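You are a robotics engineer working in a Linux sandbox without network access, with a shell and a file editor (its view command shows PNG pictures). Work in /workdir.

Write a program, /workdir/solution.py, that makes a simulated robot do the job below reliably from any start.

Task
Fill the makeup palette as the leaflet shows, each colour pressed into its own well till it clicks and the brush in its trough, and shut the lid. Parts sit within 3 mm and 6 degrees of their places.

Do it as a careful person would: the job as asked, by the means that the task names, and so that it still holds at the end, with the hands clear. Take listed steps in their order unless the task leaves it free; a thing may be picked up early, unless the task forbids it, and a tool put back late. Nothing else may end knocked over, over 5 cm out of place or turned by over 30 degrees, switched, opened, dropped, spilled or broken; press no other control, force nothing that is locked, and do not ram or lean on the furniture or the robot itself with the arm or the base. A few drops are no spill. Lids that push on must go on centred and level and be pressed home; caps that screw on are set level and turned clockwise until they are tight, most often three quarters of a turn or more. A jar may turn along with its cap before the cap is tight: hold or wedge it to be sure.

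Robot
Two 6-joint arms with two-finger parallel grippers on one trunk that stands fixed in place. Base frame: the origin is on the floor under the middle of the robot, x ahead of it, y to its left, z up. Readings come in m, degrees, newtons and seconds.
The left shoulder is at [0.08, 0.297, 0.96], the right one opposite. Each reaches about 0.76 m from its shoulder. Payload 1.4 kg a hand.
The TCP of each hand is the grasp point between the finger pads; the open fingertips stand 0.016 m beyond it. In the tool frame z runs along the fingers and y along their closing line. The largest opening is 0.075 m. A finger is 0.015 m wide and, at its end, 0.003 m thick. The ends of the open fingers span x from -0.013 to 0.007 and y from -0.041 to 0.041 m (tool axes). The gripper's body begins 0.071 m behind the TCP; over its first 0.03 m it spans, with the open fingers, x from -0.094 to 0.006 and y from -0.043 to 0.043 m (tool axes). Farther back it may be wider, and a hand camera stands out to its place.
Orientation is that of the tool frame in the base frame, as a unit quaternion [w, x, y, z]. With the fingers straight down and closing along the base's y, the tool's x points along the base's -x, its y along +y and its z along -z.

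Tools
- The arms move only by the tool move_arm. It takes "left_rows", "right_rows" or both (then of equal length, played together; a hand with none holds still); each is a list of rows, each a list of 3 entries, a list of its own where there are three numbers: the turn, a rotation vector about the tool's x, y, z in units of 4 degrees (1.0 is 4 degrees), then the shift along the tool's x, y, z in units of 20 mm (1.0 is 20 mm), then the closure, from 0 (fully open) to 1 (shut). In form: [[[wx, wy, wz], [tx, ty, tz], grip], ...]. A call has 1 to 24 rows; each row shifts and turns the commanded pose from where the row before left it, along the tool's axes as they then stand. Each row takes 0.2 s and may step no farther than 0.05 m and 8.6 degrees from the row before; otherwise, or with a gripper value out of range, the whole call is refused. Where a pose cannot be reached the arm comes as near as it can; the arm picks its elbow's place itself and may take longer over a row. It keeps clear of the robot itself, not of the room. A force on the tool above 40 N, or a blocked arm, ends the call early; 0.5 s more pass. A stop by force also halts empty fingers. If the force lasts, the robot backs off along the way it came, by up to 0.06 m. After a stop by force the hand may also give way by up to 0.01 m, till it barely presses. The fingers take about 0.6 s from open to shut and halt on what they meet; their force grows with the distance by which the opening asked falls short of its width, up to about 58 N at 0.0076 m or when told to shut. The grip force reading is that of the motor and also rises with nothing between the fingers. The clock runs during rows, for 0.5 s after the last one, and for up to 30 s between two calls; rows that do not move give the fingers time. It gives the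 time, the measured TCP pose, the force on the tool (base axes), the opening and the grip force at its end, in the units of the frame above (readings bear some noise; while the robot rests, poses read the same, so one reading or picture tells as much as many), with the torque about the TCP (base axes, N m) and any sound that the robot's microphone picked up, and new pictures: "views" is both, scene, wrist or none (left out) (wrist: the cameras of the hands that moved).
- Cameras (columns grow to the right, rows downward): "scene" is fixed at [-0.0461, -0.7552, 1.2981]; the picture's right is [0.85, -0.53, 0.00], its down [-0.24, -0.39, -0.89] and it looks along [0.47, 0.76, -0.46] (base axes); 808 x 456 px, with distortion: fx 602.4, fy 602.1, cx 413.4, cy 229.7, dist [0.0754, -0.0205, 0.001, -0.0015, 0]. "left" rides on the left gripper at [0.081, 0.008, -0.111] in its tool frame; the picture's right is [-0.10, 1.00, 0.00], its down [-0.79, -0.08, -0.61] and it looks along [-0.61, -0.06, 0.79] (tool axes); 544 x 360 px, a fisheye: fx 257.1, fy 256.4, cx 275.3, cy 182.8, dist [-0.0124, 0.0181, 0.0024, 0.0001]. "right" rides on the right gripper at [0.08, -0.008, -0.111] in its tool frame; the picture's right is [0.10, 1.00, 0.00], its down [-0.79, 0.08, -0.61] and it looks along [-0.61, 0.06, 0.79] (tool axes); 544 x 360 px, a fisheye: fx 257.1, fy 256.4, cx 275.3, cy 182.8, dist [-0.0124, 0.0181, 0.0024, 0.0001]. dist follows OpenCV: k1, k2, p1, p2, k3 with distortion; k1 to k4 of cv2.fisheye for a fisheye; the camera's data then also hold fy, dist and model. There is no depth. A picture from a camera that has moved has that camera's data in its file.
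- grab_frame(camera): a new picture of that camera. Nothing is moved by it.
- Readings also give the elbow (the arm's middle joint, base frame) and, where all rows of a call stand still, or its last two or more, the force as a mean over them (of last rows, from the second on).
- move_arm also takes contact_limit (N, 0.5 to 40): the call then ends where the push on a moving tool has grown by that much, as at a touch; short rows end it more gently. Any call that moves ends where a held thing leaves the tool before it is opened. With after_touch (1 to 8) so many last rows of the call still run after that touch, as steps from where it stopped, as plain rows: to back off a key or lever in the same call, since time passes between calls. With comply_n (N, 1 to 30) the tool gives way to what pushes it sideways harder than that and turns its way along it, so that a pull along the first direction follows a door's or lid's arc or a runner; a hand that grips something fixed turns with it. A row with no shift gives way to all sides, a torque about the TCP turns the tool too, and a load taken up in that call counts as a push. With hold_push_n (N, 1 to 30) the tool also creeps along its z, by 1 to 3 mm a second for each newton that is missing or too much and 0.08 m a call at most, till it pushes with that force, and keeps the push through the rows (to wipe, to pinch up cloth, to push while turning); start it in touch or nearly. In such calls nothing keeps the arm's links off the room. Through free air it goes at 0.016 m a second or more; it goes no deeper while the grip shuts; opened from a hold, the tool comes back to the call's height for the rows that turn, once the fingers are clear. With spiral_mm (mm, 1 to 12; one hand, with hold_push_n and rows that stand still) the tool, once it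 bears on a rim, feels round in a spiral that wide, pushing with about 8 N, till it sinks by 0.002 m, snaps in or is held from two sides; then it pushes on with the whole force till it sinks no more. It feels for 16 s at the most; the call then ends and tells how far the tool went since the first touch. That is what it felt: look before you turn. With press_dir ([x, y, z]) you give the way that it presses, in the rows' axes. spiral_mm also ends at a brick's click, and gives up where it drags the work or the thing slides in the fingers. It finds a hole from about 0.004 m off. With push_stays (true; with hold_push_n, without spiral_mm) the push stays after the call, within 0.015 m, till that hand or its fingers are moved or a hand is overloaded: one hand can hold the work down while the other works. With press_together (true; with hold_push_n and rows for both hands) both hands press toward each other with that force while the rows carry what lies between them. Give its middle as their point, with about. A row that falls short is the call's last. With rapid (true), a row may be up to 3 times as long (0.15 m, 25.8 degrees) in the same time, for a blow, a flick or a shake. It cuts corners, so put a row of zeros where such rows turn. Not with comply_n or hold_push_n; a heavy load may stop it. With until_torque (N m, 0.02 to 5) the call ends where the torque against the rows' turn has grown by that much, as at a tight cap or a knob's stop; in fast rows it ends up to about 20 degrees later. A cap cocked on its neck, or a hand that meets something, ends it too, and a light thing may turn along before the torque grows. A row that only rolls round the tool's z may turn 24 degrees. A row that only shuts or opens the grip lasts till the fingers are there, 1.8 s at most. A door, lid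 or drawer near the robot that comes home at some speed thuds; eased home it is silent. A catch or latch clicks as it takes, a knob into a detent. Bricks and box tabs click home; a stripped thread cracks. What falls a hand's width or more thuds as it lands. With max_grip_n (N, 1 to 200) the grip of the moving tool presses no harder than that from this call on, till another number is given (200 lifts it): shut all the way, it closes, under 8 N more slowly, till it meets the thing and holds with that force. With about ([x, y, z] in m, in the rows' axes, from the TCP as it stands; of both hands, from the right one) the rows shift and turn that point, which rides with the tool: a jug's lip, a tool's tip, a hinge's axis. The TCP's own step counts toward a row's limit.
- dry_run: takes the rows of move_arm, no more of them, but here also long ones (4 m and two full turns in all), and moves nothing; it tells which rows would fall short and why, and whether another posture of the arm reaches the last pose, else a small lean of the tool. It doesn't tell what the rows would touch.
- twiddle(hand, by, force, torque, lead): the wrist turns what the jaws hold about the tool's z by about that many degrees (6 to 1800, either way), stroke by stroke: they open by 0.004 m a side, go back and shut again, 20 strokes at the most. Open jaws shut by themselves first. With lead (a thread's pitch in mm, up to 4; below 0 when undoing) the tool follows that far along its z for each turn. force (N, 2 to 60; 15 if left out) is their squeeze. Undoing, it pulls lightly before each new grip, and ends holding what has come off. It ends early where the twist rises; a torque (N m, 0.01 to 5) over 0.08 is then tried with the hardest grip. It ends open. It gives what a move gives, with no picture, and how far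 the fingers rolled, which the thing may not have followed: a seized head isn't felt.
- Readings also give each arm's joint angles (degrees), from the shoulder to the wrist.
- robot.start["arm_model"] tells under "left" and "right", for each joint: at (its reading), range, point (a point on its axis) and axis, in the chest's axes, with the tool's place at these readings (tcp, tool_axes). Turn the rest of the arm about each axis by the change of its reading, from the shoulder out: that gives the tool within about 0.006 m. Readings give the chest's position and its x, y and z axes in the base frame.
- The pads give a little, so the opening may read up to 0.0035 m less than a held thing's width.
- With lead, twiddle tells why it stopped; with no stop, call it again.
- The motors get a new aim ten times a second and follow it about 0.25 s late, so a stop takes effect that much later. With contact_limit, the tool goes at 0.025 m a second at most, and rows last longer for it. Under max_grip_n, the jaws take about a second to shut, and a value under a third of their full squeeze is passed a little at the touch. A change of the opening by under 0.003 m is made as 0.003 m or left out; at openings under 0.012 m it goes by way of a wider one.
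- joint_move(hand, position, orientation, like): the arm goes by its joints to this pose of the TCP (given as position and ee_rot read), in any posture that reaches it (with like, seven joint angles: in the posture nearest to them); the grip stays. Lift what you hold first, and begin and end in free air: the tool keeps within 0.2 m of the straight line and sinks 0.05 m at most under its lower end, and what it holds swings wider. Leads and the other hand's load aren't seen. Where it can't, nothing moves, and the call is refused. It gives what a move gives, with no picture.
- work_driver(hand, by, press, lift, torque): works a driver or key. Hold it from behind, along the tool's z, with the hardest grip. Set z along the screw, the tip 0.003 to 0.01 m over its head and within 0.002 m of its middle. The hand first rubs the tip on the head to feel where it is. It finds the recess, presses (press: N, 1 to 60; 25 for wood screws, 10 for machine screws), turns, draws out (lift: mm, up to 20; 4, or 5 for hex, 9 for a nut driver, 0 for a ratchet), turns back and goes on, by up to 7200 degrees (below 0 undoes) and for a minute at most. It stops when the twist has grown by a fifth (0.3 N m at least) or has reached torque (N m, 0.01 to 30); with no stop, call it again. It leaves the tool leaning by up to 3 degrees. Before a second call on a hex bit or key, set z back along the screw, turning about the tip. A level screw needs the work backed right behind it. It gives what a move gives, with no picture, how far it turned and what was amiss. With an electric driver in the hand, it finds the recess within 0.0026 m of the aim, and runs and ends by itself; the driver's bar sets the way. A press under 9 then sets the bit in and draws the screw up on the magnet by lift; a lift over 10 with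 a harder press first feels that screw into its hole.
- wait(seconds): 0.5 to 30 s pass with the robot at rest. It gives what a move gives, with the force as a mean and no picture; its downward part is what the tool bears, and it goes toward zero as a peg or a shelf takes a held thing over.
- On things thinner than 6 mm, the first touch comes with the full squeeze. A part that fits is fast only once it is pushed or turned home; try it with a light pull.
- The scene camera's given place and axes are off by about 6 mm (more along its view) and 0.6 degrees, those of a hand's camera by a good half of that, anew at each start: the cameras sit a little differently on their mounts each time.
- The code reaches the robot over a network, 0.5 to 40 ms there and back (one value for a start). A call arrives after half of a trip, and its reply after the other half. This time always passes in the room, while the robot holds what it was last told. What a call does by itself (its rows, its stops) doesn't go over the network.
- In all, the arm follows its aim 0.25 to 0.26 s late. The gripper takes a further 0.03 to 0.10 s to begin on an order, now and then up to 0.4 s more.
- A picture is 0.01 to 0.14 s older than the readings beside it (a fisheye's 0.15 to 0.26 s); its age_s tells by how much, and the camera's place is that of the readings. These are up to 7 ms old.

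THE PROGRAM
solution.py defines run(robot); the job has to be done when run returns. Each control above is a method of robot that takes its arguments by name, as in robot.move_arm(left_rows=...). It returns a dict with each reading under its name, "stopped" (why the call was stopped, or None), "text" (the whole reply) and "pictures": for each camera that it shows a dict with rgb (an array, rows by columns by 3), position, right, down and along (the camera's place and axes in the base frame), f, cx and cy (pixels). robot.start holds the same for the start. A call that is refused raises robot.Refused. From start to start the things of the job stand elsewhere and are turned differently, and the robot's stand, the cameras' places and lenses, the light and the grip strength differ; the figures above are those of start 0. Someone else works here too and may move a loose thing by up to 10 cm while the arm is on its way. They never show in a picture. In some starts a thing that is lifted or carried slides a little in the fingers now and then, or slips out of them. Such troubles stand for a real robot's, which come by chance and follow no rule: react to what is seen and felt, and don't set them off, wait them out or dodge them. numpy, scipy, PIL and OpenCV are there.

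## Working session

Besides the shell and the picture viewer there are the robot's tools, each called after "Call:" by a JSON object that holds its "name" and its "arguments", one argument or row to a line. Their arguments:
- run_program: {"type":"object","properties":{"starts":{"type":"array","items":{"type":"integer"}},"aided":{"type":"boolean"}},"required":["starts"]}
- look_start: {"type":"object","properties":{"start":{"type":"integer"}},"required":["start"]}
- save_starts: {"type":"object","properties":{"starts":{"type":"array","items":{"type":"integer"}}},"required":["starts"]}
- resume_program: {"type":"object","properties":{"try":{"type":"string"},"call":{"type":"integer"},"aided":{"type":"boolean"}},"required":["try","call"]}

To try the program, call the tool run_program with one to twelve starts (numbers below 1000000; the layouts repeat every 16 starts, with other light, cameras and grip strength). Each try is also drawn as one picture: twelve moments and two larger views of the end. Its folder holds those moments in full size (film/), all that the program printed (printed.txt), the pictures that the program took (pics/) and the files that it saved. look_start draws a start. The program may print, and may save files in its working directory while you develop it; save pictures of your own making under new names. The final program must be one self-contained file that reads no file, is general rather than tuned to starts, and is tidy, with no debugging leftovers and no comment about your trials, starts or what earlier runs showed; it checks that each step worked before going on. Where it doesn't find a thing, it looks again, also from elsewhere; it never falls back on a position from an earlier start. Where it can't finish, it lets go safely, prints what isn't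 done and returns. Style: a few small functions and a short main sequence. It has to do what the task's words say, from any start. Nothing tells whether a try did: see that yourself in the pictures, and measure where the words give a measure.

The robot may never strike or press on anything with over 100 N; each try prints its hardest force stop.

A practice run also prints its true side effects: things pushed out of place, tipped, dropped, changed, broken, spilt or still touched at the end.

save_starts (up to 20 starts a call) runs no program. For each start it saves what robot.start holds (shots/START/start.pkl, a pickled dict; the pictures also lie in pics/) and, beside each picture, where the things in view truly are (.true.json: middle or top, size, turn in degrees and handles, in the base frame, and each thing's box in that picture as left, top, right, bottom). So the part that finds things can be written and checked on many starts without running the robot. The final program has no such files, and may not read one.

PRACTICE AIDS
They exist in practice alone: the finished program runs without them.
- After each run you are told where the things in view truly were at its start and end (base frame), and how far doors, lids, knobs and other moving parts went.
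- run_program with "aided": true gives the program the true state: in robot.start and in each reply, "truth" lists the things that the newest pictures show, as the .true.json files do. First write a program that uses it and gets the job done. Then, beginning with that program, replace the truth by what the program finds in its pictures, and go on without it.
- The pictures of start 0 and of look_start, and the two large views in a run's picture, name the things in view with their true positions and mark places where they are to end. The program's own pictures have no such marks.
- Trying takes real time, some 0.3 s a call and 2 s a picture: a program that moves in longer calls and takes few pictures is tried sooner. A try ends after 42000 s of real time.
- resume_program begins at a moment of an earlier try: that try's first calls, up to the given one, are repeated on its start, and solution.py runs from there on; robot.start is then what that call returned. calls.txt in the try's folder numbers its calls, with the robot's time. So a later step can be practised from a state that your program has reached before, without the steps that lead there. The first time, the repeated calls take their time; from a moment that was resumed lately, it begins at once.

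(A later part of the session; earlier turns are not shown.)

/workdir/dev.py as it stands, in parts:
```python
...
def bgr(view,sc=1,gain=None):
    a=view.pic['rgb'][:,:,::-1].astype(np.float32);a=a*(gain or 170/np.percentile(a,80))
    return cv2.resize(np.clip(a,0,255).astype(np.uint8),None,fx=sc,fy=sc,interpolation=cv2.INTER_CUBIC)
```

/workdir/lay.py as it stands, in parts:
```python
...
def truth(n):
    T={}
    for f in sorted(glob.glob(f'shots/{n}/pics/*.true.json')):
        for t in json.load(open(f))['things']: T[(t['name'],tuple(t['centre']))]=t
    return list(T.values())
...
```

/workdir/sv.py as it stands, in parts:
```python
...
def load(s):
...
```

```bash
cd /workdir; cat src/d_calibration.py src/e_arm.py src/f_room.py
```

```text
# ---------------------------------------------------------------- self-calibration

class Calibration:
    """Kalman filter for what each arm's readings leave out, and for the palette's place.

    Per arm: joint offsets, sag per lever arm, gear play, tool offset and the camera's seat on its mount."""

    ARM_SPREAD = np.r_[rad([0.8, 2, 2.5, 2.5, 2, 3]), [1e-4, 0.02, 0.02, 0.05, 0.05, 1e-4], rad([0.1] * 6),
                       [0.002] * 3, [0.003] * 3, rad([0.4] * 3)]
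    PLAY = rad([0.2, 0, 0, 0, 0.12, 0.1])

    def __init__(self, start):
        n = len(self.ARM_SPREAD)
        self.part = {"left": np.arange(n), "right": np.arange(n, 2 * n)}
        self.state = np.zeros(2 * n + 3)
        self.doubt = np.diag(np.r_[self.ARM_SPREAD, self.ARM_SPREAD, 1, 1, 1] ** 2)
        self.seat = {s: inv(read_pose(start, s)) @ camera_pose(start["pictures"][s]) for s in SIDES}

    def joint_errors(self, side, q, lag, state):
        x = state[self.part[side]]
        *joints, tool = links(side, q)
        lever = sweeps(joints, (tool @ shift(-0.044, 0, -0.1))[..., :3, 3])[..., 2]
        return x[:6] - x[6:12] * lever + (x[12:18] - self.PLAY) * lag

    def tool(self, side, q, lag, state=None):
        """True tool pose at the read joint angles; lag tells, from -1 to 1, which way each joint is driven."""
        state = self.state if state is None else state
        return forward(side, q + self.joint_errors(side, q, lag, state)) @ frame(p=state[self.part[side]][18:21])

    def joints(self, side, T):
        """Joint readings at which the tool truly has the pose T."""
        q = inverse(side, T @ frame(p=-self.state[self.part[side]][18:21]))
        return q - self.joint_errors(side, q, 0, self.state)

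    def mount(self, side, state=None):
        return nudge(self.seat[side], (self.state if state is None else state)[self.part[side]][21:])

    def palette(self, state=None):
        return lying(*(self.state if state is None else state)[-3:])

    def palette_moved(self, pose, spread):
        self.state[-3:] = pose[0, 3], pose[1, 3], heading(pose)
        self.doubt[-3:, -3:] += np.diag([spread, spread, 10 * spread]) ** 2

    def absorb(self, side, miss_at, noise):
        """Take in a measurement, unless it is far off; miss_at(state) tells how a state differs from it."""
        state, J = self.state.copy(), np.zeros((len(noise), len(self.state)))
        for _ in range(2):
            miss = miss_at(state)
            for i in [*self.part[side], -3, -2, -1]:
                other = state.copy()
                other[i] += 1e-5
                J[:, i] = (miss_at(other) - miss) / 1e-5
            spread = J @ self.doubt @ J.T + noise
            gain, miss = self.doubt @ J.T @ np.linalg.inv(spread), miss + J @ (self.state - state)
            state = self.state - gain @ miss
        self.surprise = miss @ np.linalg.solve(spread, miss)
        if self.surprise < 40:
            self.state, self.doubt = state, self.doubt - gain @ J @ self.doubt
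        return self.surprise < 40

    def absorb_fit(self, fit, predict, floor):
        """predict(state) gives the fitted thing's pose in the camera's frame."""
        noise = 0.25 * np.linalg.inv(fit.information + np.eye(6)) + np.diag(floor) ** 2
        return self.absorb(fit.view.side, lambda x: between(fit.in_camera, predict(x)), noise)

    def see_fingers(self, fit):
        return self.absorb_fit(fit, lambda x: inv(self.mount(fit.view.side, x)), [0.0007] * 3 + [0.01] * 3)

    def see_palette(self, fit):
        def predict(x):
            view = fit.view
            return inv(self.tool(view.side, view.joints, view.lag, x) @ self.mount(view.side, x)) @ self.palette(x)
        floor = 0.0005 + 0.003 * np.linalg.norm(fit.in_camera[:3, 3])
        return self.absorb_fit(fit, predict, [floor] * 3 + [0.008, 0.008, 0.004])

    def feel(self, side, q, lag, points, height):
        """The lowest of these points of the tool rests on a face of known height."""
        def miss(x):
            return apply(self.tool(side, q, lag, x), points)[:, 2].min(keepdims=True) - height
        return self.absorb(side, miss, np.array([[0.001 ** 2]]))


# ---------------------------------------------------------------- moving an arm

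FRICTION = rad([0.28, 0.78, 0.5, 0.45, 0.47, 0.39])
STIFFNESS = np.array([80, 80, 80, 18, 15, 10])
TIP = np.array([0.003, 0, 0.016])
UP = np.array([0.0, 0, 1])
MAX_OPENING = 0.075


class Trouble(Exception):
    """A step did not go as it should."""


class Arm:
    def __init__(self, robot, side, calibration):
        self.robot, self.side, self.calibration = robot, side, calibration
        self.reply, self.closure, self.heard = robot.start, 0.0, ""
        self.command, self.adrift = read_pose(robot.start, side), False

    @property
    def joints(self):
        return inverse(self.side, read_pose(self.reply, self.side))

    @property
    def lag(self):
        return np.tanh((inverse(self.side, self.command) - self.joints) / 0.002)

    @property
    def pose(self):
        return self.calibration.tool(self.side, self.joints, self.lag)

    @property
    def opening(self):
        return self.reply[self.side + "_opening"]

    @property
    def support(self):
        return self.reply[self.side + "_contact_force"][2]

    @property
    def fingertips(self):
        return np.array([[x, s * self.opening / 2, TIP[2]] for x in (-0.001, 0.007) for s in (1, -1)])

    def play(self, joint_path, step=0.04, rest=0, **options):
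        """Command the joint angles of the path one after the other, in rows of at most step metres."""
        rows = []
        for q in joint_path:
            goal = forward(self.side, q)
            d = between(self.command, goal)
            count = int(max(np.linalg.norm(d[:3]) / step, np.linalg.norm(d[3:]) / rad(8))) + 1
            for left in range(count, 0, -1):
                d = between(self.command, goal) / left
                rows.append([(d[3:] / rad(4)).tolist(), (d[:3] / 0.02).tolist(), self.closure])
                self.command = nudge(self.command, d)
        rows += [[[0, 0, 0], [0, 0, 0], self.closure]] * rest
        for first in range(0, len(rows), 24):
            self.reply = self.robot.move_arm(**{self.side + "_rows": rows[first:first + 24]}, **options)
            LOG.append(dict(side=self.side, cmd=self.command, o=self.reply, kw=options))
            self.heard += self.reply.get("heard", "")
            cut = self.reply["stopped"] or next((key for key in self.reply if "out of reach" in key), None)
            if cut:
                self.command, self.adrift = read_pose(self.reply, self.side), True
                raise Trouble(cut)

    def follow(self, poses, forces=(0, 0, 0), **options):
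        """Go through the poses, each joint led by its friction and by its give under the forces at the fingertips."""
        path, before = [], self.joints
        for T, force in zip(poses, np.broadcast_to(forces, (len(poses), 3))):
            q = self.calibration.joints(self.side, T)
            *joints, tool = links(self.side, q)
            give = sweeps(joints, apply(tool, TIP)) @ force / STIFFNESS
            path.append(q + give + FRICTION * np.tanh((q - before) / rad(0.15)))
            before = q
        self.play(path, **options)

    def slide(self, goal, step=0.02, force=(0, 0, 0), **options):
        """Go straight to the goal, while the force builds up."""
        start = self.pose
        d = between(start, goal)
        count = int(max(np.linalg.norm(d[:3]) / step, np.linalg.norm(d[3:]) / rad(6))) + 1
        parts = np.arange(1, count + 1) / count
        self.follow([nudge(start, f * d) for f in parts], np.outer(parts, force), **options)

    def lift(self, height):
        self.slide(shift(z=height) @ self.pose, 0.01)

    def touch(self, goal, above=0.008):
        """Sink toward the goal till something bears the tool; gives how far below the goal it had to aim."""
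        self.slide(shift(z=above) @ goal, 0.008)
        free = min(self.support, 3.5)
        for below in np.arange(0.001, 0.025, 0.003):
            self.slide(shift(z=-below) @ goal, 0.004)
            if self.support > free + 1.6:
                return below
        raise Trouble("felt nothing")

    def feel(self, points, height):
        return self.calibration.feel(self.side, self.joints, self.lag, points, height)

    def grip(self, opening, **options):
        self.closure = float(np.clip(1 - opening / MAX_OPENING, 0, 1))
        self.play([], rest=1, **options)

    def find_command(self):
        """After a stop, set the commanded pose anew; the hand has to be in free air."""
        if self.adrift:
            self.command, self.adrift = read_pose(self.reply, self.side), False
            x, y, z, w = Rotation.from_matrix(self.command[:3, :3]).as_quat()
            self.reply = self.robot.joint_move(hand=self.side, position=self.command[:3, 3].tolist(),
                                               orientation=[w, x, y, z])

    def look(self):
        self.play([], rest=1, views="wrist")
        return View(self.reply["pictures"][self.side], self.side, self.joints, self.lag, self.opening, self.calibration)


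LOG = []
# ---------------------------------------------------------------- keeping clear of the room

def beads(a, b, count):
    """Spheres (x, y, z, radius) strung from a to b."""
    return np.linspace(a, b, count)


FINGER = np.vstack([beads((0.003, 0.0015, 0.013, 0.004), (0.003 + x / 5, 0.004, 0.0, 0.0065), 3) for x in (0, -0.06)] +
                   [beads((x / 3, 0.006, -0.012, 0.009), (x, 0.012, -0.058, 0.016), 4) for x in (-0.004, -0.042, -0.08)])
HAND = np.vstack([beads((x, -0.026, -0.088, 0.024), (x, 0.026, -0.088, 0.024), 3) for x in (-0.076, -0.044, -0.012)] +
                 [beads((-0.044, 0, -0.12, 0.04), (-0.044, 0, -0.165, 0.04), 3), [(-0.08, 0, -0.166, 0.036)],
                  beads((0.01, 0, -0.125, 0.016), (0.06, 0, -0.125, 0.016), 3), [(0.083, 0, -0.114, 0.02)]])
WRIST = beads((0, 0, 0, 0.042), (0, 0, -0.074, 0.042), 3)
FOREARM = beads((0, 0, 0.03, 0.055), (0.22, 0, 0.06, 0.04), 6)
UPPER_ARM = beads((0, 0, 0.08, 0.05), (0, 0, 0.264, 0.055), 4)


def arm_spheres(side, q, opening):
    """Centres and radii of spheres that cover an arm."""
    frames, finger = links(side, q), FINGER + [0, opening / 2, 0, 0]
    parts = ((6, np.vstack([finger, finger * [1, -1, 1, 1], HAND])), (3, WRIST), (2, FOREARM), (1, UPPER_ARM))
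    return np.concatenate([apply(frames[k], S[:, :3]) for k, S in parts], -2), np.concatenate([S[:, 3] for _, S in parts])


def box(T, low, high):
    """Pose of the middle and half size of a box given by two corners in the frame T."""
    low, high = np.array(low, float), np.array(high, float)
    return T @ frame(p=(low + high) / 2), (high - low) / 2


def clearance(centres, radii, boxes):
    """Least distance between the spheres of each posture and the boxes, up to 0.05 m."""
    least = np.full(len(centres), 0.05)
    low, high = centres.min(0, initial=9) - radii[:, None], centres.max(0, initial=-9) + radii[:, None]
    for T, half in boxes:
        reach = np.abs(T[:3, :3]) @ half + 0.05
        near = ((low < T[:3, 3] + reach) & (high > T[:3, 3] - reach)).all(1)
        if near.any():
            outside = np.maximum(np.abs((centres[:, near] - T[:3, 3]) @ T[:3, :3]) - half, 0)
            least = np.minimum(least, (np.sqrt(np.einsum("...i,...i", outside, outside)) - radii[near]).min(1))
    return least


def lid_frame(palette, angle):
    """Frame on the hinge with y out along the lid and z away from its outer face."""
    return palette @ shift(0, *HINGE) @ spin(0, -angle) @ spin(2, np.pi)


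def lid_box(palette, angle):
    return box(lid_frame(palette, angle), (-0.122, 0, -0.002), (0.122, LID_LENGTH + 0.006, LID_THICKNESS))


def palette_box(palette):
    return box(palette, (*np.negative(PALETTE_HALF), 0), (*PALETTE_HALF, WELL_FLOOR + HEIGHT))


def thing_box(thing):
    hx, hy = HALF[thing.shape]
    return box(thing.pose, (-hx, -hy, 0), (hx, hy, HEIGHT))


def thing_spheres(shape):
    return beads((-0.048, 0, 0.0065, 0.009), (0.048, 0, 0.0065, 0.009), 7) if shape == "brush" else \
        np.array([[x, y, 0.0065, 0.009] for x in (-0.008, 0.008) for y in (-0.008, 0.008)])


ROBOT_BASE = [box(np.eye(4), (-0.3, -0.42, 0), (0.161, 0.42, 0.857))] + \
             [box(shift(0.06, y), (-0.05, -0.05, 0), (0.05, 0.05, 0.93)) for y in (0.3, -0.3)]
TABLE_TOP = box(np.eye(4), (0, -1, 0), (2, 1, TABLE))
PARKED = {side: shift(0.24, SHOULDER[side][1], 1.0) @ DOWN for side in SIDES}


class Thing:
    def __init__(self, shape, pose, colour):
        self.shape, self.pose, self.colour = shape, pose, colour
        self.seated = False


class Scene:
    """What stands where. things[k] is the one that belongs in well k."""

    def __init__(self, calibration):
        self.calibration, self.things, self.leaflet, self.lid = calibration, [], None, LID_OPEN
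        self.ground = np.array([[0.3, -0.3], [0.3, 0.26], [0.5, 0]], np.float32)

    @property
    def palette(self):
        return self.calibration.palette()

    def loose(self, but=None):
        return [thing for thing in self.things if not thing.seated and thing is not but]

    def map_ground(self):
        """Only the area among the things is taken to be table."""
        points = [apply(thing.pose, corners(thing.shape)) for thing in self.things]
        points += [apply(self.palette, box_corners(*PALETTE_HALF, 0, 0)), apply(self.leaflet, LEAFLET_FOOT)]
        self.ground = cv2.convexHull(np.vstack(points)[:, :2].astype(np.float32))[:, 0]

    def inland(self, points):
        return min(cv2.pointPolygonTest(self.ground, (float(x), float(y)), True) for x, y, _ in points)

    def furniture(self, side):
        """The robot, the leaflet, and whatever may stand beside the table."""
        other = PARKED[SIDES[side == "left"]][1, 3]
        right, left = min(self.ground[:, 1].min() - 0.15, -0.5), max(self.ground[:, 1].max() + 0.09, 0.38)
        boxes = [box(shift(y=other), (0, -0.07, 0.97), (0.34, 0.07, 1.4)),
                 box(shift(y=left), (0, 0, 0), (1, 1, 2)), box(shift(y=right), (0, -1, 0), (1, 0, 2))]
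        return boxes + ROBOT_BASE + ([] if self.leaflet is None else [leaflet_box(self.leaflet)])

    def obstacles(self, side, palette, but=None):
        return self.furniture(side) + [lid_box(palette, self.lid), palette_box(palette)] + \
            [thing_box(thing) for thing in self.loose(but)]


def leaflet_box(leaflet):
    return box(leaflet, (-LEAFLET_HALF[0] - 0.005, -LEAFLET_HALF[1], -0.03), (*np.add(LEAFLET_HALF, 0.005), 0.005))
```

```bash
cd /workdir; cat src/g_plan.py src/h_see.py
```

```text
# ---------------------------------------------------------------- choosing grips
# A cost is near 0 for an easy pose, near 1 for an awkward one and infinite for one that can't be had.

TILTS = rad([-25, -20, -15, -5, 5, 12, 19, 26, 33, 39, 44, 48])
TURNS = {shape: spin(2, np.arange(n) * 2 * np.pi / n) for shape, n in (("square", 4), ("round", 16), ("brush", 2))}
SPAN = {"square": 0.048, "round": 0.048, "brush": 0.034}
WAYS = [(1, 1), (1, -1), (-1, 1), (-1, -1)]
GRIP_HEIGHT, HOVER = 0.007, 0.05
PAD = np.array([0.0015, 0, 0.012])


def hold(tilt):
    """Tool pose for gripping a thing, in the thing's frame."""
    T = pointing(0, tilt) @ frame(p=-PAD)
    return shift(z=GRIP_HEIGHT - apply(T, [(x, 0, TIP[2]) for x in (-0.001, 0.007)])[:, 2].min()) @ T


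HOLDS = np.array([hold(tilt) for tilt in TILTS])
TILT_COST = ((np.degrees(TILTS) - 14) / 40) ** 2


def backed(T, distance=HOVER):
    """The pose drawn up and back along the fingers."""
    return frame(p=distance * unit(2 * UP - T[..., :3, 2])) @ T


def tipped(shape, way, back=1.0, lean=1.0):
    """A thing over its well, drawn back from one corner and leaning so that this corner dips in first."""
    corner, slope = np.r_[np.multiply(way, CORNER[shape]), 0], lean * rad(np.multiply(way, SLOPE[shape]))
    return frame(turn([-slope[1], slope[0], 0]), corner - back * BACK[shape] * np.r_[way, 0]) @ frame(p=-corner)


CORNER = {"square": (0.014, 0.014), "round": (0.0106, 0.0106), "brush": (0.055, 0.0065)}
SLOPE = {"square": (14, 14), "round": (14, 14), "brush": (3.5, 24)}
BACK = {"square": 0.006, "round": 0.006, "brush": 0.005}


def strain(scene, side, poses, opening, boxes, touched=()):
    """Cost of tool poses. The fingers may meet the table and the boxes in touched; the rest of the arm may not."""
    q = scene.calibration.joints(side, poses)
    room, cost = joint_room(q), np.full(q.shape[:-1], np.inf)
    able = room > rad(3)
    centres, radii = arm_spheres(side, inverse(side, poses[able]), opening)
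    finger = np.arange(len(radii)) < 2 * len(FINGER)
    free = np.minimum(clearance(centres[:, finger], radii[finger], boxes) + 0.003,
                      clearance(centres[:, ~finger], radii[~finger], [TABLE_TOP, *boxes, *touched]))
    near = centres[:, :2 * len(FINGER) + len(HAND), 0].min(1) < 0.25
    free[near] = np.minimum(free[near], clearance(*arm_spheres(side, q[able][near], opening), ROBOT_BASE) - 0.005)
    awkward = np.maximum(1 - room[able] / rad(22), 0) ** 2 * 1.5 + np.maximum(1 - free / 0.025, 0) ** 2
    cost[able] = np.where(free > 0.006, awkward, np.inf)
    return cost


def worst(scene, side, stages, *surroundings):
    """Cost of moves, each given by a few poses that it passes; stages holds one stack of poses for each."""
    stages = np.broadcast_arrays(*stages)
    cost = np.zeros(stages[0].shape[:-2])
    for poses in stages:
        left = np.isfinite(cost)
        if left.any():
            cost[left] = np.maximum(cost[left], strain(scene, side, poses[left], *surroundings))
    return cost


def grip_costs(scene, thing, pose, palette):
    """Cost of taking or leaving a thing at a pose, by side, turn and tilt."""
    G = pose @ TURNS[thing.shape][:, None] @ HOLDS
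    return TILT_COST + [worst(scene, side, [G, backed(G)], SPAN[thing.shape], scene.obstacles(side, palette, thing))
                        for side in SIDES]


def well_costs(scene, side, k, palette, holds=HOLDS):
    """Cost of setting a thing into well k, by turn, hold and leading corner."""
    shape, around = SHAPES[k], (0.04, scene.furniture(side) + [lid_box(palette, scene.lid)], [palette_box(palette)])
    W = well_frame(palette, k) @ TURNS[shape][:, None]
    level = worst(scene, side, [shift(z=-0.005) @ W @ holds, backed(W @ holds, HOVER - 0.012)], *around)
    cost, able = np.full(level.shape + (len(WAYS),), np.inf), np.isfinite(level)
    for i, way in enumerate(WAYS):
        push = W[..., :3, :3] @ unit(np.r_[way, 0.0])
        leaning = (shift(z=-0.003) @ W @ tipped(shape, way) @ holds)[able]
        outward = push @ unit(W[0, 0, :3, 3] - SHOULDER[side]) + np.zeros_like(level)
        cost[able, i] = np.maximum(level[able], strain(scene, side, leaning, *around)) + 0.3 * outward[able].clip(0)
        if shape == "brush":
            cost[(push @ palette[:3, 1] > 0)[:, 0], :, i] = np.inf
    return cost


def setting_costs(scene, k, palette):
    return TILT_COST + [well_costs(scene, side, k, palette).min(-1) for side in SIDES]


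def match(shape, taking, leaving):
    """Cost, side, turn at the start, turn at the end and tilt of the best carry. Only a pan may be left turned."""
    cost = taking[:, :, None] + leaving[:, None]
    if shape == "brush":
        cost[:, [0, 1], [1, 0]] = np.inf
    side, *rest = np.unravel_index(cost.argmin(), cost.shape)
    return cost.min(), SIDES[side], *rest


# ---------------------------------------------------------------- putting things by

def free_spots(scene, thing, palettes):
    """Poses on the table that leave the fingers room beside the other things and the palette at any of its poses."""
    boxes = [thing_box(other) for other in scene.loose(thing)] + [leaflet_box(scene.leaflet), *ROBOT_BASE]
    boxes += [box(P, (-0.12, -0.072, 0), (0.12, 0.13, 0.02)) for P in palettes]
    yaws = {"square": (-30, 0, 30), "round": (0,), "brush": range(0, 360, 30)}[thing.shape]
    spots = np.array([lying(x, y, rad(yaw)) for x in np.arange(0.24, 0.66, 0.025)
                      for y in np.arange(-0.45, 0.45, 0.025) for yaw in yaws])
    S = thing_spheres(thing.shape)
    spots = spots[clearance(apply(spots, S[:, :3]), S[:, 3], boxes) > 0.03]
    return [T for T in spots if scene.inland(apply(T, S[:, :3])) > 0.005]


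def plan_relay(scene, k, palettes, rng):
    """Cost, spot and carry for putting thing k by, so that it can go into its well at the palette's last pose."""
    thing, best = scene.things[k], (np.inf, None, None)
    taking, setting = grip_costs(scene, thing, thing.pose, palettes[0]), setting_costs(scene, k, palettes[-1])
    spots = free_spots(scene, thing, palettes) if np.isfinite(taking.min()) else []
    for i in rng.permutation(len(spots))[:120]:
        there = grip_costs(scene, thing, spots[i], palettes[0])
        carry = match(thing.shape, taking, there)
        cost = carry[0] + 0.5 * gap(spots[i], thing.pose)
        if cost < best[0]:
            there = there if len(palettes) == 1 else grip_costs(scene, thing, spots[i], palettes[-1])
            cost += min(match(thing.shape, there, setting)[0], HOPELESS + min(there.min(), 2))
            best = min(best, (cost, spots[i], carry), key=lambda plan: plan[0])
    return best


HOPELESS = 6


# ---------------------------------------------------------------- shutting the lid

LID_ARC = rad([118, 95, 70, 40, 8])


def on_lid(palette, angle, point, axes):
    return frame(p=apply(lid_frame(palette, angle), point)) @ axes @ frame(p=-TIP)


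def plan_closing(scene, palette):
    """Cost, side, first pose, point on the lid and tool axes for drawing the lid down with shut fingers."""
    best, arc = (np.inf,), [scene.lid] + [angle for angle in LID_ARC if angle < scene.lid]
    for side in SIDES:
        toward = np.arctan2(*(palette[:2, 3] - SHOULDER[side][:2])[::-1])
        x, r, behind, yaw, tilt = np.array(list(itertools.product(
            (-0.097, 0, 0.097), (0.09, 0.125), (0.036, 0.055), rad([-75, -45, -15, 15, 45, 75]), rad([0, 15, 28, 40])))).T
        axes, point = pointing(toward + yaw, tilt), np.c_[x, r, 0 * r + 0.013]
        first = on_lid(palette, scene.lid, np.c_[x, r, behind], axes)
        cost = worst(scene, side, [first], 0, scene.furniture(side) + [lid_box(palette, scene.lid)])
        for angle in arc:
            left, lids = np.isfinite(cost), [lid_box(palette, max(angle - ahead, 0)) for ahead in (0, 0.3)]
            poses = on_lid(palette, angle, point[left], axes[left])
            cost[left] = np.maximum(cost[left], strain(scene, side, poses, 0, scene.furniture(side), lids))
        cost += 0.3 * (r < 0.1) + 0.3 * tilt
        i = cost.argmin()
        best = min(best, (cost[i], side, first[i], point[i], axes[i]), key=lambda plan: plan[0])
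    return best


# ---------------------------------------------------------------- moving the palette

def handles(scene):
    """Frames, on the palette, of the ribs that can be pinched: between empty wells, and beside the trough."""
    empty = [np.array(WELLS[k]) for k in range(12) if not scene.things[k].seated]
    pairs = [(a, b) for a, b in itertools.permutations(empty, 2) if np.linalg.norm(a - b) < 0.05]
    pairs += [pair for y in (-0.03, 0.02) for pair in itertools.permutations(np.array([[0.093, y], [0.139, y]]))]
    return np.array([lying(*(a + b) / 2, np.arctan2(*(b - a)[::-1]) + np.pi / 2, WELL_FLOOR - GRIP_HEIGHT)
                     for a, b in pairs])


def sweep(start, goal):
    return [blend(start, goal, f) for f in np.linspace(0, 1, 7)]


def in_the_way(scene, palettes):
    """Wells of the loose things that the palette would come near."""
    def room(thing, poses):
        S = thing_spheres(thing.shape)
        return clearance(apply(thing.pose, S[:, :3])[None], S[:, 3], [palette_box(P) for P in poses])[0]
    return [k for k, thing in enumerate(scene.things)
            if not thing.seated and room(thing, palettes[1:]) < min(0.02, room(thing, palettes[:1]) - 0.003)]


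def outlook(scene, palette, cleared, limit):
    """Cost of all the steps left with the palette at this pose, the next one counting most; given up at limit."""
    todo = [k for k, thing in enumerate(scene.things) if not thing.seated]
    total = 0
    for k in todo:
        thing, weight = scene.things[k], 3 if k == todo[0] else 0.5
        if total < limit and k not in cleared:
            total += weight * min(grip_costs(scene, thing, thing.pose, palette).min(), HOPELESS)
        if total < limit and (k == todo[0] or k in (3, 4, 8, 11, 12)):
            total += weight * min(setting_costs(scene, k, palette).min(), HOPELESS)
    if total < limit:
        total += (3 if len(todo) == 1 else 0.5) * min(plan_closing(scene, palette)[0], HOPELESS)
    return total


def plan_drag(scene, rng):
    """Palette poses, side and hold of the drag that helps most, with the things to clear first; None if none helps."""
    start, ribs = scene.palette, handles(scene)[:, None] @ HOLDS[3:]
    rib_cost = TILT_COST[3:] + 4 * np.linalg.norm(ribs[..., :2, 3], axis=-1)

    def around(side, palette):
        return 0.043, scene.furniture(side) + [lid_box(palette, scene.lid)], [palette_box(palette)]
    first = [worst(scene, side, [start @ ribs, backed(start @ ribs)], *around(side, start)) for side in SIDES]
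    taking = [np.inf if thing.seated else grip_costs(scene, thing, thing.pose, start).min() for thing in scene.things]
    best, plan, centre = outlook(scene, start, (), np.inf) - 1, None, start
    for n in range(DRAG_TRIES):
        scale = 1 if n < 0.7 * DRAG_TRIES else 0.25
        dx, dy, yaw = rng.normal(0, scale, 3) * [0.08, 0.11, 0.7] * rng.uniform(0.4, 1)
        goal = shift(dx, dy) @ (start if scale == 1 else centre) @ spin(2, yaw)
        palettes = sweep(start, goal)
        if not stands_clear(scene, palettes):
            continue
        cleared = in_the_way(scene, palettes)
        cost = sum(0.7 + 0.5 * taking[k] for k in cleared) + 2 * gap(start, goal) + 0.3 * abs(between(start, goal)[5])
        if cost >= best:
            continue
        pulls = np.array(first)
        for i, side in enumerate(SIDES):
            for P in palettes[::-2][:3]:
                left = np.isfinite(pulls[i])
                pulls[i][left] = np.maximum(pulls[i][left], strain(scene, side, P @ ribs[left], *around(side, P)))
        pulls += rib_cost
        cost += 0.5 * pulls.min()
        cost += outlook(scene, goal, cleared, best - cost)
        if cost < best:
            side, *rib = np.unravel_index(pulls.argmin(), pulls.shape)
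            best, plan, centre = cost, (palettes, SIDES[side], ribs[tuple(rib)], cleared), goal
    return plan


DRAG_TRIES = 500


def stands_clear(scene, palettes):
    """Whether the palette ends on the table and, with its lid, comes no nearer to the leaflet than is safe."""
    rim = beads((-0.12, 0, 0, 0.01), (0.12, 0, 0, 0.01), 5)

    def room(P):
        rails = [P @ shift(y=-0.072)] + [lid_frame(P, scene.lid) @ shift(y=r) for r in (0, 0.08, LID_LENGTH)]
        return clearance(apply(np.array(rails), rim[:, :3]), rim[:, 3], [leaflet_box(scene.leaflet), *ROBOT_BASE]).min()
    return scene.inland(apply(palettes[-1], box_corners(*PALETTE_HALF, 0, 0))) > -0.02 and \
        min(room(P) for P in palettes[1:]) >= min(0.03, room(palettes[0]))


# ---------------------------------------------------------------- finding the palette

class Map:
    """A view redrawn as the level plane at height z: rows run along x, columns along y."""

    def __init__(self, view, z, step, mask, low=(0.12, -0.56), high=(0.86, 0.56)):
        x, y = np.meshgrid(np.arange(low[0], high[0], step), np.arange(low[1], high[1], step), indexing="ij")
        self.points, self.step = np.stack([x, y, np.full_like(x, z)], -1), step
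        uv = view.project(self.points)
        self.valid = within(mask, uv) & (unit(self.points - view.eye)[..., 2] < -0.25)
        self.rgb = sample(view.rgb, uv)

    def local(self, radius, yaw):
        """Coordinates, in a frame turned by yaw, of the cells of a kernel."""
        n = int(radius / self.step) + 1
        x, y = np.mgrid[-n:n + 1, -n:n + 1] * self.step
        return x * np.cos(yaw) + y * np.sin(yaw), y * np.cos(yaw) - x * np.sin(yaw)


def correlate(image, kernel):
    return cv2.filter2D(image.astype(np.float32), -1, kernel.astype(np.float32), borderType=cv2.BORDER_CONSTANT)


def see_fingers(view, calibration):
    fit = Fit(view, view.grey, view.lens, lambda eye, reach: finger_edges(view.opening), view.tool,
              [0.004] * 3 + [0.006] * 3, (12, 8, 5, 3, 2))
    if fit.quality > 0.6:
        calibration.see_fingers(fit)
    view.place(calibration)


def fit_palette(view, start, empty, mask, wide):
    spread, reaches = ([0.02] * 3 + [0.06] * 3, (16, 12, 8, 5, 3, 3, 2)) if wide else ([0.004] * 3 + [0.02] * 3, (8, 5, 3, 2))
    fit = Fit(view, view.grey, mask, lambda eye, reach: palette_edges(eye, empty if reach <= 5 else ()),
              start, spread, reaches)
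    fit.good = fit.quality > 0.62 and fit.matched.sum() > 60
    return fit


def search_palette(view, empty):
    """The best fit of the palette to the darkest patch of its size."""
    top = Map(view, TABLE + PALETTE_TOP, 0.004, view.open)
    grey = top.rgb.mean(2)
    dark = np.clip((0.5 - grey / np.percentile(view.grey[view.open], 75)) * 8, -1, 1) * top.valid
    found = []
    for yaw in rad(np.arange(0, 180, 6)):
        x, y = top.local(0.17, yaw)
        outside = np.maximum(np.abs(x) - PALETTE_HALF[0], np.abs(y) - PALETTE_HALF[1])
        score = correlate(dark, (outside < 0) - 1.5 * ((outside >= 0) & (outside < 0.02)))
        found.append((score.max(), *top.points.reshape(-1, 3)[score.argmax(), :2], yaw))
    _, x, y, yaw = max(found)
    fits = [fit_palette(view, lying(x, y, yaw + flip), empty, view.open, True) for flip in (0, np.pi)]
    return max(fits, key=lambda fit: fit.matched.sum())


def locate_palette(views, calibration, empty):
    """Find the palette anywhere, and let each view of it refine the calibration."""
    fits = sorted((search_palette(view, empty) for view in views), key=lambda fit: -fit.matched.sum() * fit.quality)
    if not fits[0].good:
        return False
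    calibration.palette_moved(fits[0].pose, 0.1)
    for fit in fits:
        if not (fit.good and calibration.see_palette(fit)):
            fit.view.place(calibration)
            fit = fit_palette(fit.view, calibration.palette(), empty, fit.view.open, True)
            if fit.good:
                calibration.see_palette(fit)
        DEBUG.append((fit, calibration.surprise))
    for view in views:
        view.place(calibration)
    return True


DEBUG = []
```

```bash
cd /workdir; cat src/z_help.py dev.py lay.py sv.py t1.py t2.py build.sh; cat src/z_exp3.py; cat src/z_exp2.py
```

```text
import pickle
np.set_printoptions(precision=2, suppress=True, linewidth=170)
def mm(d): return np.r_[d[:3]*1000, np.degrees(d[3:])].round(1)
def err(T, G):
    return np.r_[(T[:3,3]-G[:3,3])*1000, np.degrees(rotvec(T[:3,:3]@G[:3,:3].T))].round(1)
def see_palette(arm, cal, view, empty, wide=False):
    f = Fit(view, view.grey, view.open, lambda eye, r: palette_edges(eye, empty if r <= 5 else ()), cal.palette(), [.02,.02,.01,.05,.05,.05] if wide else [.004]*3+[.02]*3, (20,12,8,5,3,2) if wide else (8,5,3,2))
    s = cal.see_palette(arm.side, arm.joints, arm.lag, f) if f.quality > .7 else -1
    print(" palette q %.2f n %d surprise %.1f" % (f.quality, f.seen.sum(), s), err(f.pose, cal.palette()))
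    return f
def calib(arm, cal, W):
    c = W[:3,3]; s = 1 if arm.side == "right" else -1
    for dx, dy, z, yaw, tilt in ((-.14,-.1,.97,.4,.1),(-.06,-.16,.93,1.2,.25),(-.08,-.02,.90,-.3,.3),(-.1,-.1,.85,.5,0.1),(-.02,-.1,.84,0.,.4)):
        arm.slide(shift(c[0]+dx, c[1]+s*dy, z) @ pointing(s*yaw, tilt), .04)
        v = arm.look()
        f = Fit(v, v.grey, v.lens, lambda e, r: finger_edges(v.opening), v.tool, [.004]*3+[.006]*3, (12,8,5,3,2))
        if f.quality > .6: cal.see_fingers(arm.side, f)
        v.place(arm.pose, cal.mount(arm.side))
        see_palette(arm, cal, v, range(13), True)
def say(arm, tag, G=None, near=None):
    r = arm.reply
    print(tag, "t", r["t"], "err", None if G is None else err(arm.pose, G), "F", r.get(arm.side+"_mean force", r[arm.side+"_contact_force"]), {k: v for k, v in r.items() if not k.startswith(("left_", "right_", "chest", "left joints", "right joints", "head")) and k not in ("text","t","stopped","truth","pictures")} or "", end="" if near is not None else "\n")
    if near is not None: print("    ", *[(x["centre"], x["yaw"], x["tilt"], x["foot_top_z"][0]) for x in r["truth"] if "yaw" in x and (np.linalg.norm(np.array(x["centre"][:2]) - near[:2,3]) < .02)])
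def sync(robot, arm, G):
    q = arm.calibration.joints(arm.side, G); T = forward(arm.side, q); x, y, z, w = Rotation.from_matrix(T[:3,:3]).as_quat()
    arm.reply = robot.joint_move(hand=arm.side, position=T[:3,3].tolist(), orientation=[w, x, y, z]); arm.command = T
    LOG.append(dict(side=arm.side, cmd=T, o=arm.reply, kw={"sync": 1}))
def run(robot):
    try: go(robot)
    finally: pickle.dump(dict(start=robot.start, log=LOG), open("log.pkl", "wb")); print(" " * 3000)
import glob,pickle,json,time
exec(''.join(open(f).read() for f in sorted(glob.glob('/workdir/src/[a-y]_*.py'))))
np.set_printoptions(precision=2,suppress=True,linewidth=170)
def draw(view,T,edges,ok=None,img=None,sc=1):
    uv=view.project(apply(T,edges[:,:3]))
    for i,u in enumerate(uv):
        cv2.circle(img,tuple(np.round((u+.5)*sc-.5).astype(int).tolist()),0 if sc<2 else 1,(0,255,0) if ok is None or ok[i] else (0,0,255),-1)
def bgr(view,sc=1,gain=None):
    a=view.pic['rgb'][:,:,::-1].astype(np.float32);a=a*(gain or 170/np.percentile(a,80))
    return cv2.resize(np.clip(a,0,255).astype(np.uint8),None,fx=sc,fy=sc,interpolation=cv2.INTER_CUBIC)
from dev import *
def truth(n):
    T={}
    for f in sorted(glob.glob(f'shots/{n}/pics/*.true.json')):
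        for t in json.load(open(f))['things']: T[(t['name'],tuple(t['centre']))]=t
    return list(T.values())
if __name__=='__main__':
  ims=[]
  for n in range(16):
    im=np.full((270,400,3),255,np.uint8);px=lambda P:np.round(np.c_[200-np.array(P)[...,1].ravel()*340,290-np.array(P)[...,0].ravel()*340]).astype(np.int32)
    for s in (.3,-.3):
        for r in (.49,.6): cv2.circle(im,tuple(px([.06,s])[0].tolist()),int(r*340),(200,200,200))
    cv2.line(im,*map(tuple,px([[.164,.42],[.164,-.42]]).tolist()),(0,0,0))
    c=0
    for t in truth(n):
        if 'yaw' not in t: continue
        T=lying(*t['centre'][:2],rad(t['yaw']));h=np.array(t['size'])/2
        R=lambda x0,x1,y0,y1:px(apply(T,[[x0,y0,0],[x1,y0,0],[x1,y1,0],[x0,y1,0]]))
        cv2.polylines(im,[R(-h[0],h[0],-h[1],h[1])],True,(0,0,255) if 'blush' in t['name'] else (0,0,0))
        c+='pan' in t['name'] or 'brush' in t['name']
        if t['name']=='makeup palette': cv2.polylines(im,[R(-.12,.12,.075,.15)],True,(255,0,0))
    cv2.putText(im,f'{n} ({c})',(3,262),0,.5,(0,0,0));ims.append(im)
  cv2.imwrite('v/a.png',np.vstack([np.hstack(ims[i:i+4]) for i in range(0,16,4)]))
from lay import *
import sys
def load(s):
    f=glob.glob(f'runs/019_start{s}/log.pkl') or glob.glob(f'runs/004_start{s}/log.pkl')
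    d=pickle.load(open(f[0],'rb'));cal=Calibration(d['start']);V=[];TR={}
    for e in d['log']:
        if e['o'].get('pictures') and e.get('tag','survey') in('survey','leaflet'):
            sd=e['side'];q=inverse(sd,read_pose(e['o'],sd));lag=np.tanh((inverse(sd,e['cmd'])-q)/.002)
            V.append(View(e['o']['pictures'][sd],sd,q,lag,e['o'][sd+'_opening'],cal));see_fingers(V[-1],cal)
            for t in e['o'].get('truth',[]): TR[(t['name'],tuple(t['centre']))]=t
    for t in truth(s%16): TR[(t['name'],tuple(t['centre']))]=t
    return cal,V,list(TR.values())
STARTS=(16,17,18,19,20,22,37,39,41,42,44,45,46,47)
if __name__=='__main__':
  for s in STARTS:
    t0=time.time();cal,V,TR=load(s);DEBUG.clear();ok=locate_palette(V,cal,range(13));t=[t for t in TR if t['name']=='makeup palette'][0];P=cal.palette()
    print(s,ok,((P[:2,3]-t['centre'][:2])*1000).round(0),'%.1f'%np.degrees(wrap(heading(P)-rad(t['yaw']))),*['%s%.2f/%d/%.0f'%(f.view.side[0],f.quality,f.matched.sum(),su if f.good else -1) for f,su in DEBUG],'%.0fs'%(time.time()-t0))
    pickle.dump((cal,V,TR),open(f'/tmp/sv{s}.pkl','wb'))
from lay import *
import sys
class Cal:
    def __init__(s,P): s.P=P
    def palette(s): return s.P
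    def joints(s,side,T): return inverse(side,T)
LEAF={3:(.64,.33),5:(.80,.3),6:(.72,.33),7:(.78,.2),8:(.72,.33),12:(.7,.35),14:(.76,.25)}
def world(n,rng):
    sq=[];ro=[];br=[];leaf=None
    for t in truth(n):
        if 'yaw' not in t: continue
        T=lying(*t['centre'][:2],rad(t['yaw']))
        if t['name']=='makeup palette': P=T
        elif 'leaflet' in t['name']: leaf=standing(*apply(T,(0,-.0965,0))[:2],heading(T))
        else: {'eye':sq,'blu':ro,'pal':br}[t['name'][:3]].append(T)
    S=Scene(Cal(P));S.leaflet=leaf if leaf is not None else standing(LEAF[n][0]-.09,LEAF[n][1],rad(-90))
    L=[sq[i] for i in rng.permutation(8)]+[ro[i] for i in rng.permutation(4)]+br
    S.things=[Thing(s,T,None) for s,T in zip(SHAPES,L)];S.map_ground();return S
def pp(P): return '(%.2f,%.2f,%.0f)'%(P[0,3],P[1,3],np.degrees(heading(P)))
if __name__=='__main__':
  for n in map(int,sys.argv[1:]):
    rng=np.random.default_rng(n);S=world(n,rng);out=[];t0=time.time()
    for k,th in enumerate(S.things):
        for it in range(7):
            tk,st=grip_costs(S,th,th.pose,S.palette),setting_costs(S,k,S.palette);d=match(th.shape,tk,st)
            need=max(st.min(),plan_closing(S,S.palette)[0] if k==12 else 0,tk.min()-.8)
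            if need>1.3 and it<4 and (pl:=plan_drag(S,rng)):
                for j in pl[3]:
                    r=plan_relay(S,j,pl[0],rng);out.append('c%d:%.1f'%(j,r[0]))
                    if r[1] is not None: S.things[j].pose=r[1]
                S.calibration.P=pl[0][-1];out.append('DRAG'+pl[1][0]+pp(S.palette));continue
            if d[0]>tk.min()+st.min()+.8:
                r=plan_relay(S,k,[S.palette],rng)
                if r[0]<d[0]: th.pose=r[1];out.append('r');continue
            out.append('%s%d:%.1f'%(d[1][0].upper(),np.degrees(TILTS[d[4]]).round(),d[0]));break
        else: out.append('STUCK')
        th.seated=True
    c=plan_closing(S,S.palette)
    print(n,*out,'lid %.1f'%c[0],'%.0fs'%(time.time()-t0),flush=True)
from sv import *
ims=[]
for s in (17,18,41,47):
    cal,V,TR=pickle.load(open(f'/tmp/sv{s}.pkl','rb'))
    t=[t for t in TR if 'leaflet' in t['name']][0];T=lying(*t['centre'][:2],rad(t['yaw']));L=standing(*apply(T,(0,-.0965,0))[:2],heading(T))
    y,x=np.mgrid[.18:-.18:-.0008,-.24:.24:.0008];P=apply(L,np.stack([x,y,0*x],-1))
    sc=lambda v:within(v.open,v.project(P[::10,::10])).mean()/np.linalg.norm(v.eye-L[:3,3])**2
    v=max(V,key=sc);a=sample(v.pic['rgb'].astype(np.float32),v.project(P))[:,:,::-1];a=np.clip(a*220/np.percentile(a,85),0,255).astype(np.uint8).copy()
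    cv2.rectangle(a,(37,25),(562,425),(0,255,0));ims.append(a)
cv2.imwrite('v/a.png',np.vstack([np.hstack(ims[:2]),np.hstack(ims[2:])]))
#!/bin/bash
# usage: build.sh [tail file]
cd /workdir; cat src/[a-y]_*.py ${1:-src/z_exp.py} > solution.py; python3 -m py_compile solution.py
SURVEY = [(0.25, 0.27, 0.98, 0, -6), (0.44, 0.27, 0.98, 0, 12), (0.44, 0.25, 0.98, -50, 15), (0.42, 0.08, 0.98, -25, 12), (0.26, 0.06, 0.98, -20, -3)]
def go(robot):
    cal = Calibration(robot.start); arms = {s: Arm(robot, s, cal) for s in SIDES}
    for s in SIDES: arms[s].slide(PARKED[s], .04)
    for s, m in zip(SIDES, (1, -1)):
        for x, y, z, yaw, tilt in SURVEY:
            arms[s].slide(shift(x, m * y, z) @ pointing(rad(m * yaw), rad(tilt)), .04); arms[s].look()
        arms[s].slide(PARKED[s], .04)
def T_(arm, name):
    return [{k: v for k, v in t.items() if k in ("centre","yaw","tilt","now","handles","foot_top_z")} for t in arm.reply["truth"] if t["name"] == name]
CORNER = {"square": (0.014, 0.014), "round": (0.0106, 0.0106), "brush": (0.055, 0.0065)}
SLOPE = {"square": (14, 14), "round": (14, 14), "brush": (4, 24)}
def tipped(shape, way, back, lean):
    corner, slope = np.r_[np.multiply(way, CORNER[shape]), 0], rad(np.multiply(way, SLOPE[shape]))
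    return frame(turn(lean * np.array([-slope[1], slope[0], 0])), corner - back * np.r_[way, 0]) @ frame(p=-corner)
def go(robot):
    cal = Calibration(robot.start); arm = Arm(robot, "right", cal); L = Arm(robot, "left", cal)
    tr = robot.start["truth"]; t = [t for t in tr if t["name"] == "makeup palette"][0]
    W = lying(*t["centre"][:2], rad(t["yaw"])); cal.palette_moved(W, 0); cal.doubt[-3:,-3:] = np.diag([.0005,.0005,.005])**2
    L.slide(shift(.24,.3,1.0) @ pointing(0,0), .04)
    calib(arm, cal, W); rng = np.random.default_rng(2)
    for shape, name, k, tilt, op in (("round", "blush pan", 11, 15, .05), ("brush", "palette brush", 12, 20, .04)):
        t = [t for t in tr if t["name"] == name][0]
        X = lying(*t["centre"][:2], rad(t["yaw"])); g = pointing(0, rad(tilt)) @ frame(p=-TIP)
        arm.slide(shift(z=.08) @ arm.pose); arm.slide(shift(z=.08) @ X @ g); arm.grip(op); arm.look()
        t = min(T_(arm, name), key=lambda t: np.linalg.norm(t["centre"][:2] - X[:2, 3])); X = lying(*t["centre"][:2], rad(t["yaw"]) * (shape == "brush"))
        d = arm.touch(X @ g); low = lambda: apply(arm.pose, arm.fingertips)[:, 2].min() - TABLE
        print("touch", d, low(), arm.feel(arm.fingertips, TABLE), low()); z0 = low(); extra = 0
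        for i in range(5):
            arm.slide(shift(z=z0 + .008 + extra) @ X @ g, .004); h = low() - z0; print("  h %.1f" % (h * 1000), end="")
            if abs(h - .007) < .0012: break
            extra = (.007 - h) / 2
        arm.grip(0, max_grip_n=30); arm.look(); t = min(T_(arm, name), key=lambda t: np.linalg.norm(t["centre"][:2] - X[:2, 3])); print("grip", arm.opening, t)
        held = inv(arm.pose) @ lying(*t["centre"][:2], heading(X), TABLE + z0)
        arm.lift(.04)
        def true():
            x = max(T_(arm, name), key=lambda x: x["centre"][2]); p = T_(arm, "makeup palette")[0]
            return x, lying(*p["centre"][:2], rad(p["yaw"])) @ shift(*WELLS[k], PALETTE_TOP) @ spin(2, np.pi/2)
        W = cal.palette() @ shift(*WELLS[k], PALETTE_TOP) @ spin(2, np.pi/2)
        for trial in range(13):
            if trial % 4 == 0:
                arm.slide(shift(-.01, 0, .025) @ W @ inv(held)); f = see_palette(arm, cal, arm.look(), range(13)); W = cal.palette() @ shift(*WELLS[k], PALETTE_TOP) @ spin(2, np.pi/2)
                x, W2 = true(); print("  believed - true (rel. well)", (apply(inv(W) @ arm.pose @ held, (0, 0, .0065)) - apply(inv(W2), x["centre"])) * 1000)
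                d = arm.touch(W @ shift(-.008) @ inv(held)); z = (arm.pose @ held)[2, 3]; print("  ref", d, z, arm.feel(held[None, :3, 3], TABLE + PALETTE_TOP)); rim = (arm.pose @ held)[2, 3]; arm.lift(.015)
                W = cal.palette() @ shift(*WELLS[k], PALETTE_TOP) @ spin(2, np.pi/2); W[2, 3] = rim
            a = rng.uniform(0, 6.28); G = W @ shift(*(.0015 * np.array([np.cos(a), np.sin(a)]) * (trial < 12))) @ spin(2, rad(rng.normal(0, .6)) * (trial < 12))
            way = [(-1, -1), (-1, 1), (1, 1), (1, -1)][trial % 4]; U = G[:3, :3] @ unit(np.r_[way, 0.]); back = .006 if shape != "brush" else .005
            at = lambda back, lean, z=0: shift(z=z) @ G @ tipped(shape, way, back, lean) @ inv(held)
            c = np.r_[np.multiply(way, CORNER[shape]), 0]; where = lambda: (apply(inv(W) @ arm.pose @ held, c) - c) * 1000
            arm.slide(at(back, 1, .012), .01); d = arm.touch(at(back, 1, -.003), .009) + .003; w1 = where(); F = np.linspace(.2, 1, 5)
            arm.follow([at(back - (back + .0015) * f, 1, -d) for f in F], np.outer(F, 2.3 * U)); w2 = where()
            arm.follow([at(0, 1 - f, -d) for f in F] + [at(0, 0, -d)] * 2, [2 * U - f * UP for f in F] + [-2.5 * UP] * 2, rest=1, views="wrist"); w3 = where()
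            x, W2 = true(); print(shape, way, "d %.0f" % (d * 1000), w1.round(1), w2.round(1), w3.round(1), "mid %.1f" % (((arm.pose @ held)[2, 3] - rim) * 1000), "true", (apply(inv(W2), x["centre"]) * 1000).round(0), x["tilt"])
            if trial < 12: arm.slide(arm.pose); arm.lift(.02)
        arm.slide(arm.pose); arm.grip(arm.opening + .012); arm.lift(.03); arm.grip(0); arm.look(); print(true()[0])
        G = W @ shift(z=.007) @ g; arm.touch(G); G = arm.pose
        try:
            for f in (8, 12, 16, 20, 24):
                arm.follow([G] * 2, [-(f - 2) * UP, -f * UP]); say(arm, "press", G)
        except Trouble as e: print(e)
        arm.follow([G] * 2, [-8 * UP, 0 * UP]); arm.lift(.04); arm.find_command(); arm.look(); print(true()[0])
    # lid
    P = cal.palette(); R = pointing(rad(25), rad(28)) @ frame(p=-TIP)
    def on_lid(x, r, angle, z=.014): return frame(p=apply(lid_frame(P, rad(angle)), (x, r, z))) @ R
    arm.slide(shift(.4, -.15, .98) @ R); arm.slide(shift(z=.07) @ on_lid(-.06, .125, 135)); arm.slide(on_lid(-.06, .125, 135)); arm.look()
    for a0 in range(135, 10, -20):
        arm.follow([on_lid(-.06, .125, a) for a in np.arange(a0 - 5, a0 - 21, -5) if a >= 5], rest=1, views="wrist"); say(arm, "lid %d" % (a0 - 20), on_lid(-.06, .125, max(a0 - 20, 5))); print(T_(arm, "palette lid"))
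    arm.lift(.02); G = on_lid(0, .135, 0); arm.slide(shift(z=.035) @ G); print(arm.touch(G, .02), apply(arm.pose, arm.fingertips)[:, 2].min()); G = arm.pose; arm.look(); print(T_(arm, "palette lid"))
    for f in (4, 8, 12, 16, 20, 24):
        arm.follow([G] * 2, [-(f - 2) * UP, -f * UP], views="wrist"); say(arm, "press", G); print(T_(arm, "palette lid"), apply(arm.pose, arm.fingertips)[:, 2].min())
    arm.follow([G] * 2, [-8 * UP, 0 * UP]); arm.lift(.1); arm.look(); print(T_(arm, "palette lid"))
```

View /workdir/start0/pics/000_scene.png

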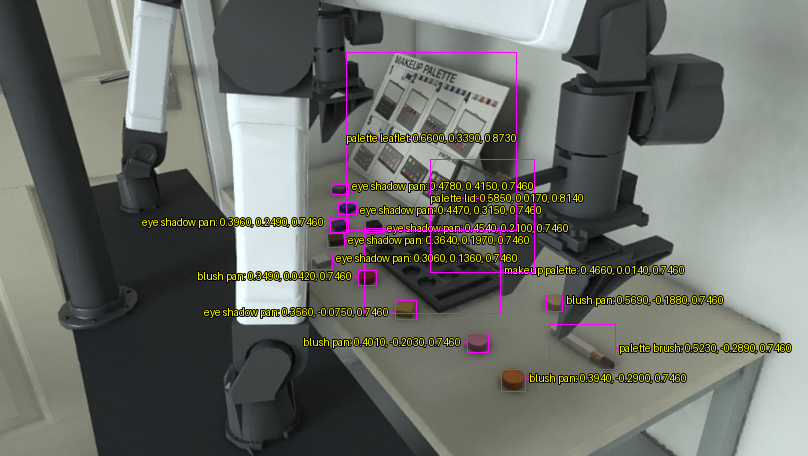

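```bash
cd /workdir; export OMP_NUM_THREADS=1 OPENBLAS_NUM_THREADS=1; ls /tmp/sv*.pkl; cat > t2.py <<'E'
from sv import *
cal,V,TR=pickle.load(open(f'/tmp/sv{sys.argv[1]}.pkl','rb'))
ims=[np.rot90(bgr(v),2) for v in V]
print(len(V),[v.side for v in V])
while len(ims)%3: ims.append(ims[0]*0)
cv2.imwrite('v/a.png',np.vstack([np.hstack(ims[i:i+3]) for i in range(0,len(ims),3)]))
for t in TR:
    if 'leaflet' in t['name']: print(t)
E
python3 t2.py 41; python3 -c "
from lay import *
for n in range(16):
    print(n,[(t['centre'],t['yaw'],t.get('size'),t.get('tilt'),t.get('foot_top_z')) for t in truth(n) if 'leaflet' in t['name']], set(t['name'] for t in truth(n))-{'makeup palette','blush pan','eyeshadow pan','palette brush','palette lid'})
"
```

```text
/tmp/sv16.pkl
/tmp/sv17.pkl
/tmp/sv18.pkl
/tmp/sv19.pkl
/tmp/sv20.pkl
/tmp/sv22.pkl
/tmp/sv37.pkl
/tmp/sv39.pkl
/tmp/sv41.pkl
/tmp/sv42.pkl
/tmp/sv44.pkl
/tmp/sv45.pkl
/tmp/sv46.pkl
/tmp/sv47.pkl
10 ['left', 'left', 'left', 'left', 'left', 'right', 'right', 'right', 'right', 'right']
{'name': 'palette leaflet', 'centre': [0.584, 0.205, 0.873], 'size': [0.42, 0.193, 0.265], 'yaw': -90.0, 'tilt': 0, 'foot_top_z': [0.74, 1.005], 'box': [391, 13, 582, 215]}
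0 [([0.66, 0.339, 0.873], -89.0, [0.42, 0.193, 0.265], 0, [0.74, 1.005])] {'eye shadow pan', 'palette leaflet'}
1 [([0.584, 0.255, 0.873], -90.0, [0.42, 0.193, 0.265], 0, [0.74, 1.005])] {'eye shadow pan', 'palette leaflet'}
2 [([0.644, 0.345, 0.873], -88.0, [0.42, 0.193, 0.265], 0, [0.74, 1.005])] {'eye shadow pan', 'palette leaflet'}
3 [] {'eye shadow pan'}
4 [([0.584, 0.255, 0.873], -90.0, [0.42, 0.193, 0.265], 0, [0.74, 1.005])] {'eye shadow pan', 'palette leaflet'}
5 [] {'door lever', 'door', 'eye shadow pan'}
6 [] {'eye shadow pan'}
7 [] {'door lever', 'eye shadow pan'}
8 [] {'door lever', 'eye shadow pan'}
9 [([0.584, 0.205, 0.873], -90.0, [0.42, 0.193, 0.265], 0, [0.74, 1.005])] {'eye shadow pan', 'palette leaflet'}
10 [([0.584, 0.255, 0.873], -90.0, [0.42, 0.193, 0.265], 0, [0.74, 1.005])] {'eye shadow pan', 'palette leaflet'}
11 [([0.602, 0.094, 0.873], -91.0, [0.42, 0.193, 0.265], 0, [0.74, 1.005])] {'eye shadow pan', 'palette leaflet'}
12 [] {'door lever', 'eye shadow pan'}
13 [([0.726, 0.298, 0.873], -89.0, [0.42, 0.193, 0.265], 0, [0.74, 1.005])] {'eye shadow pan', 'palette leaflet'}
14 [] {'eye shadow pan'}
15 [([0.652, 0.34, 0.873], -84.0, [0.42, 0.193, 0.265], 0, [0.74, 1.005])] {'eye shadow pan', 'palette leaflet'}
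```

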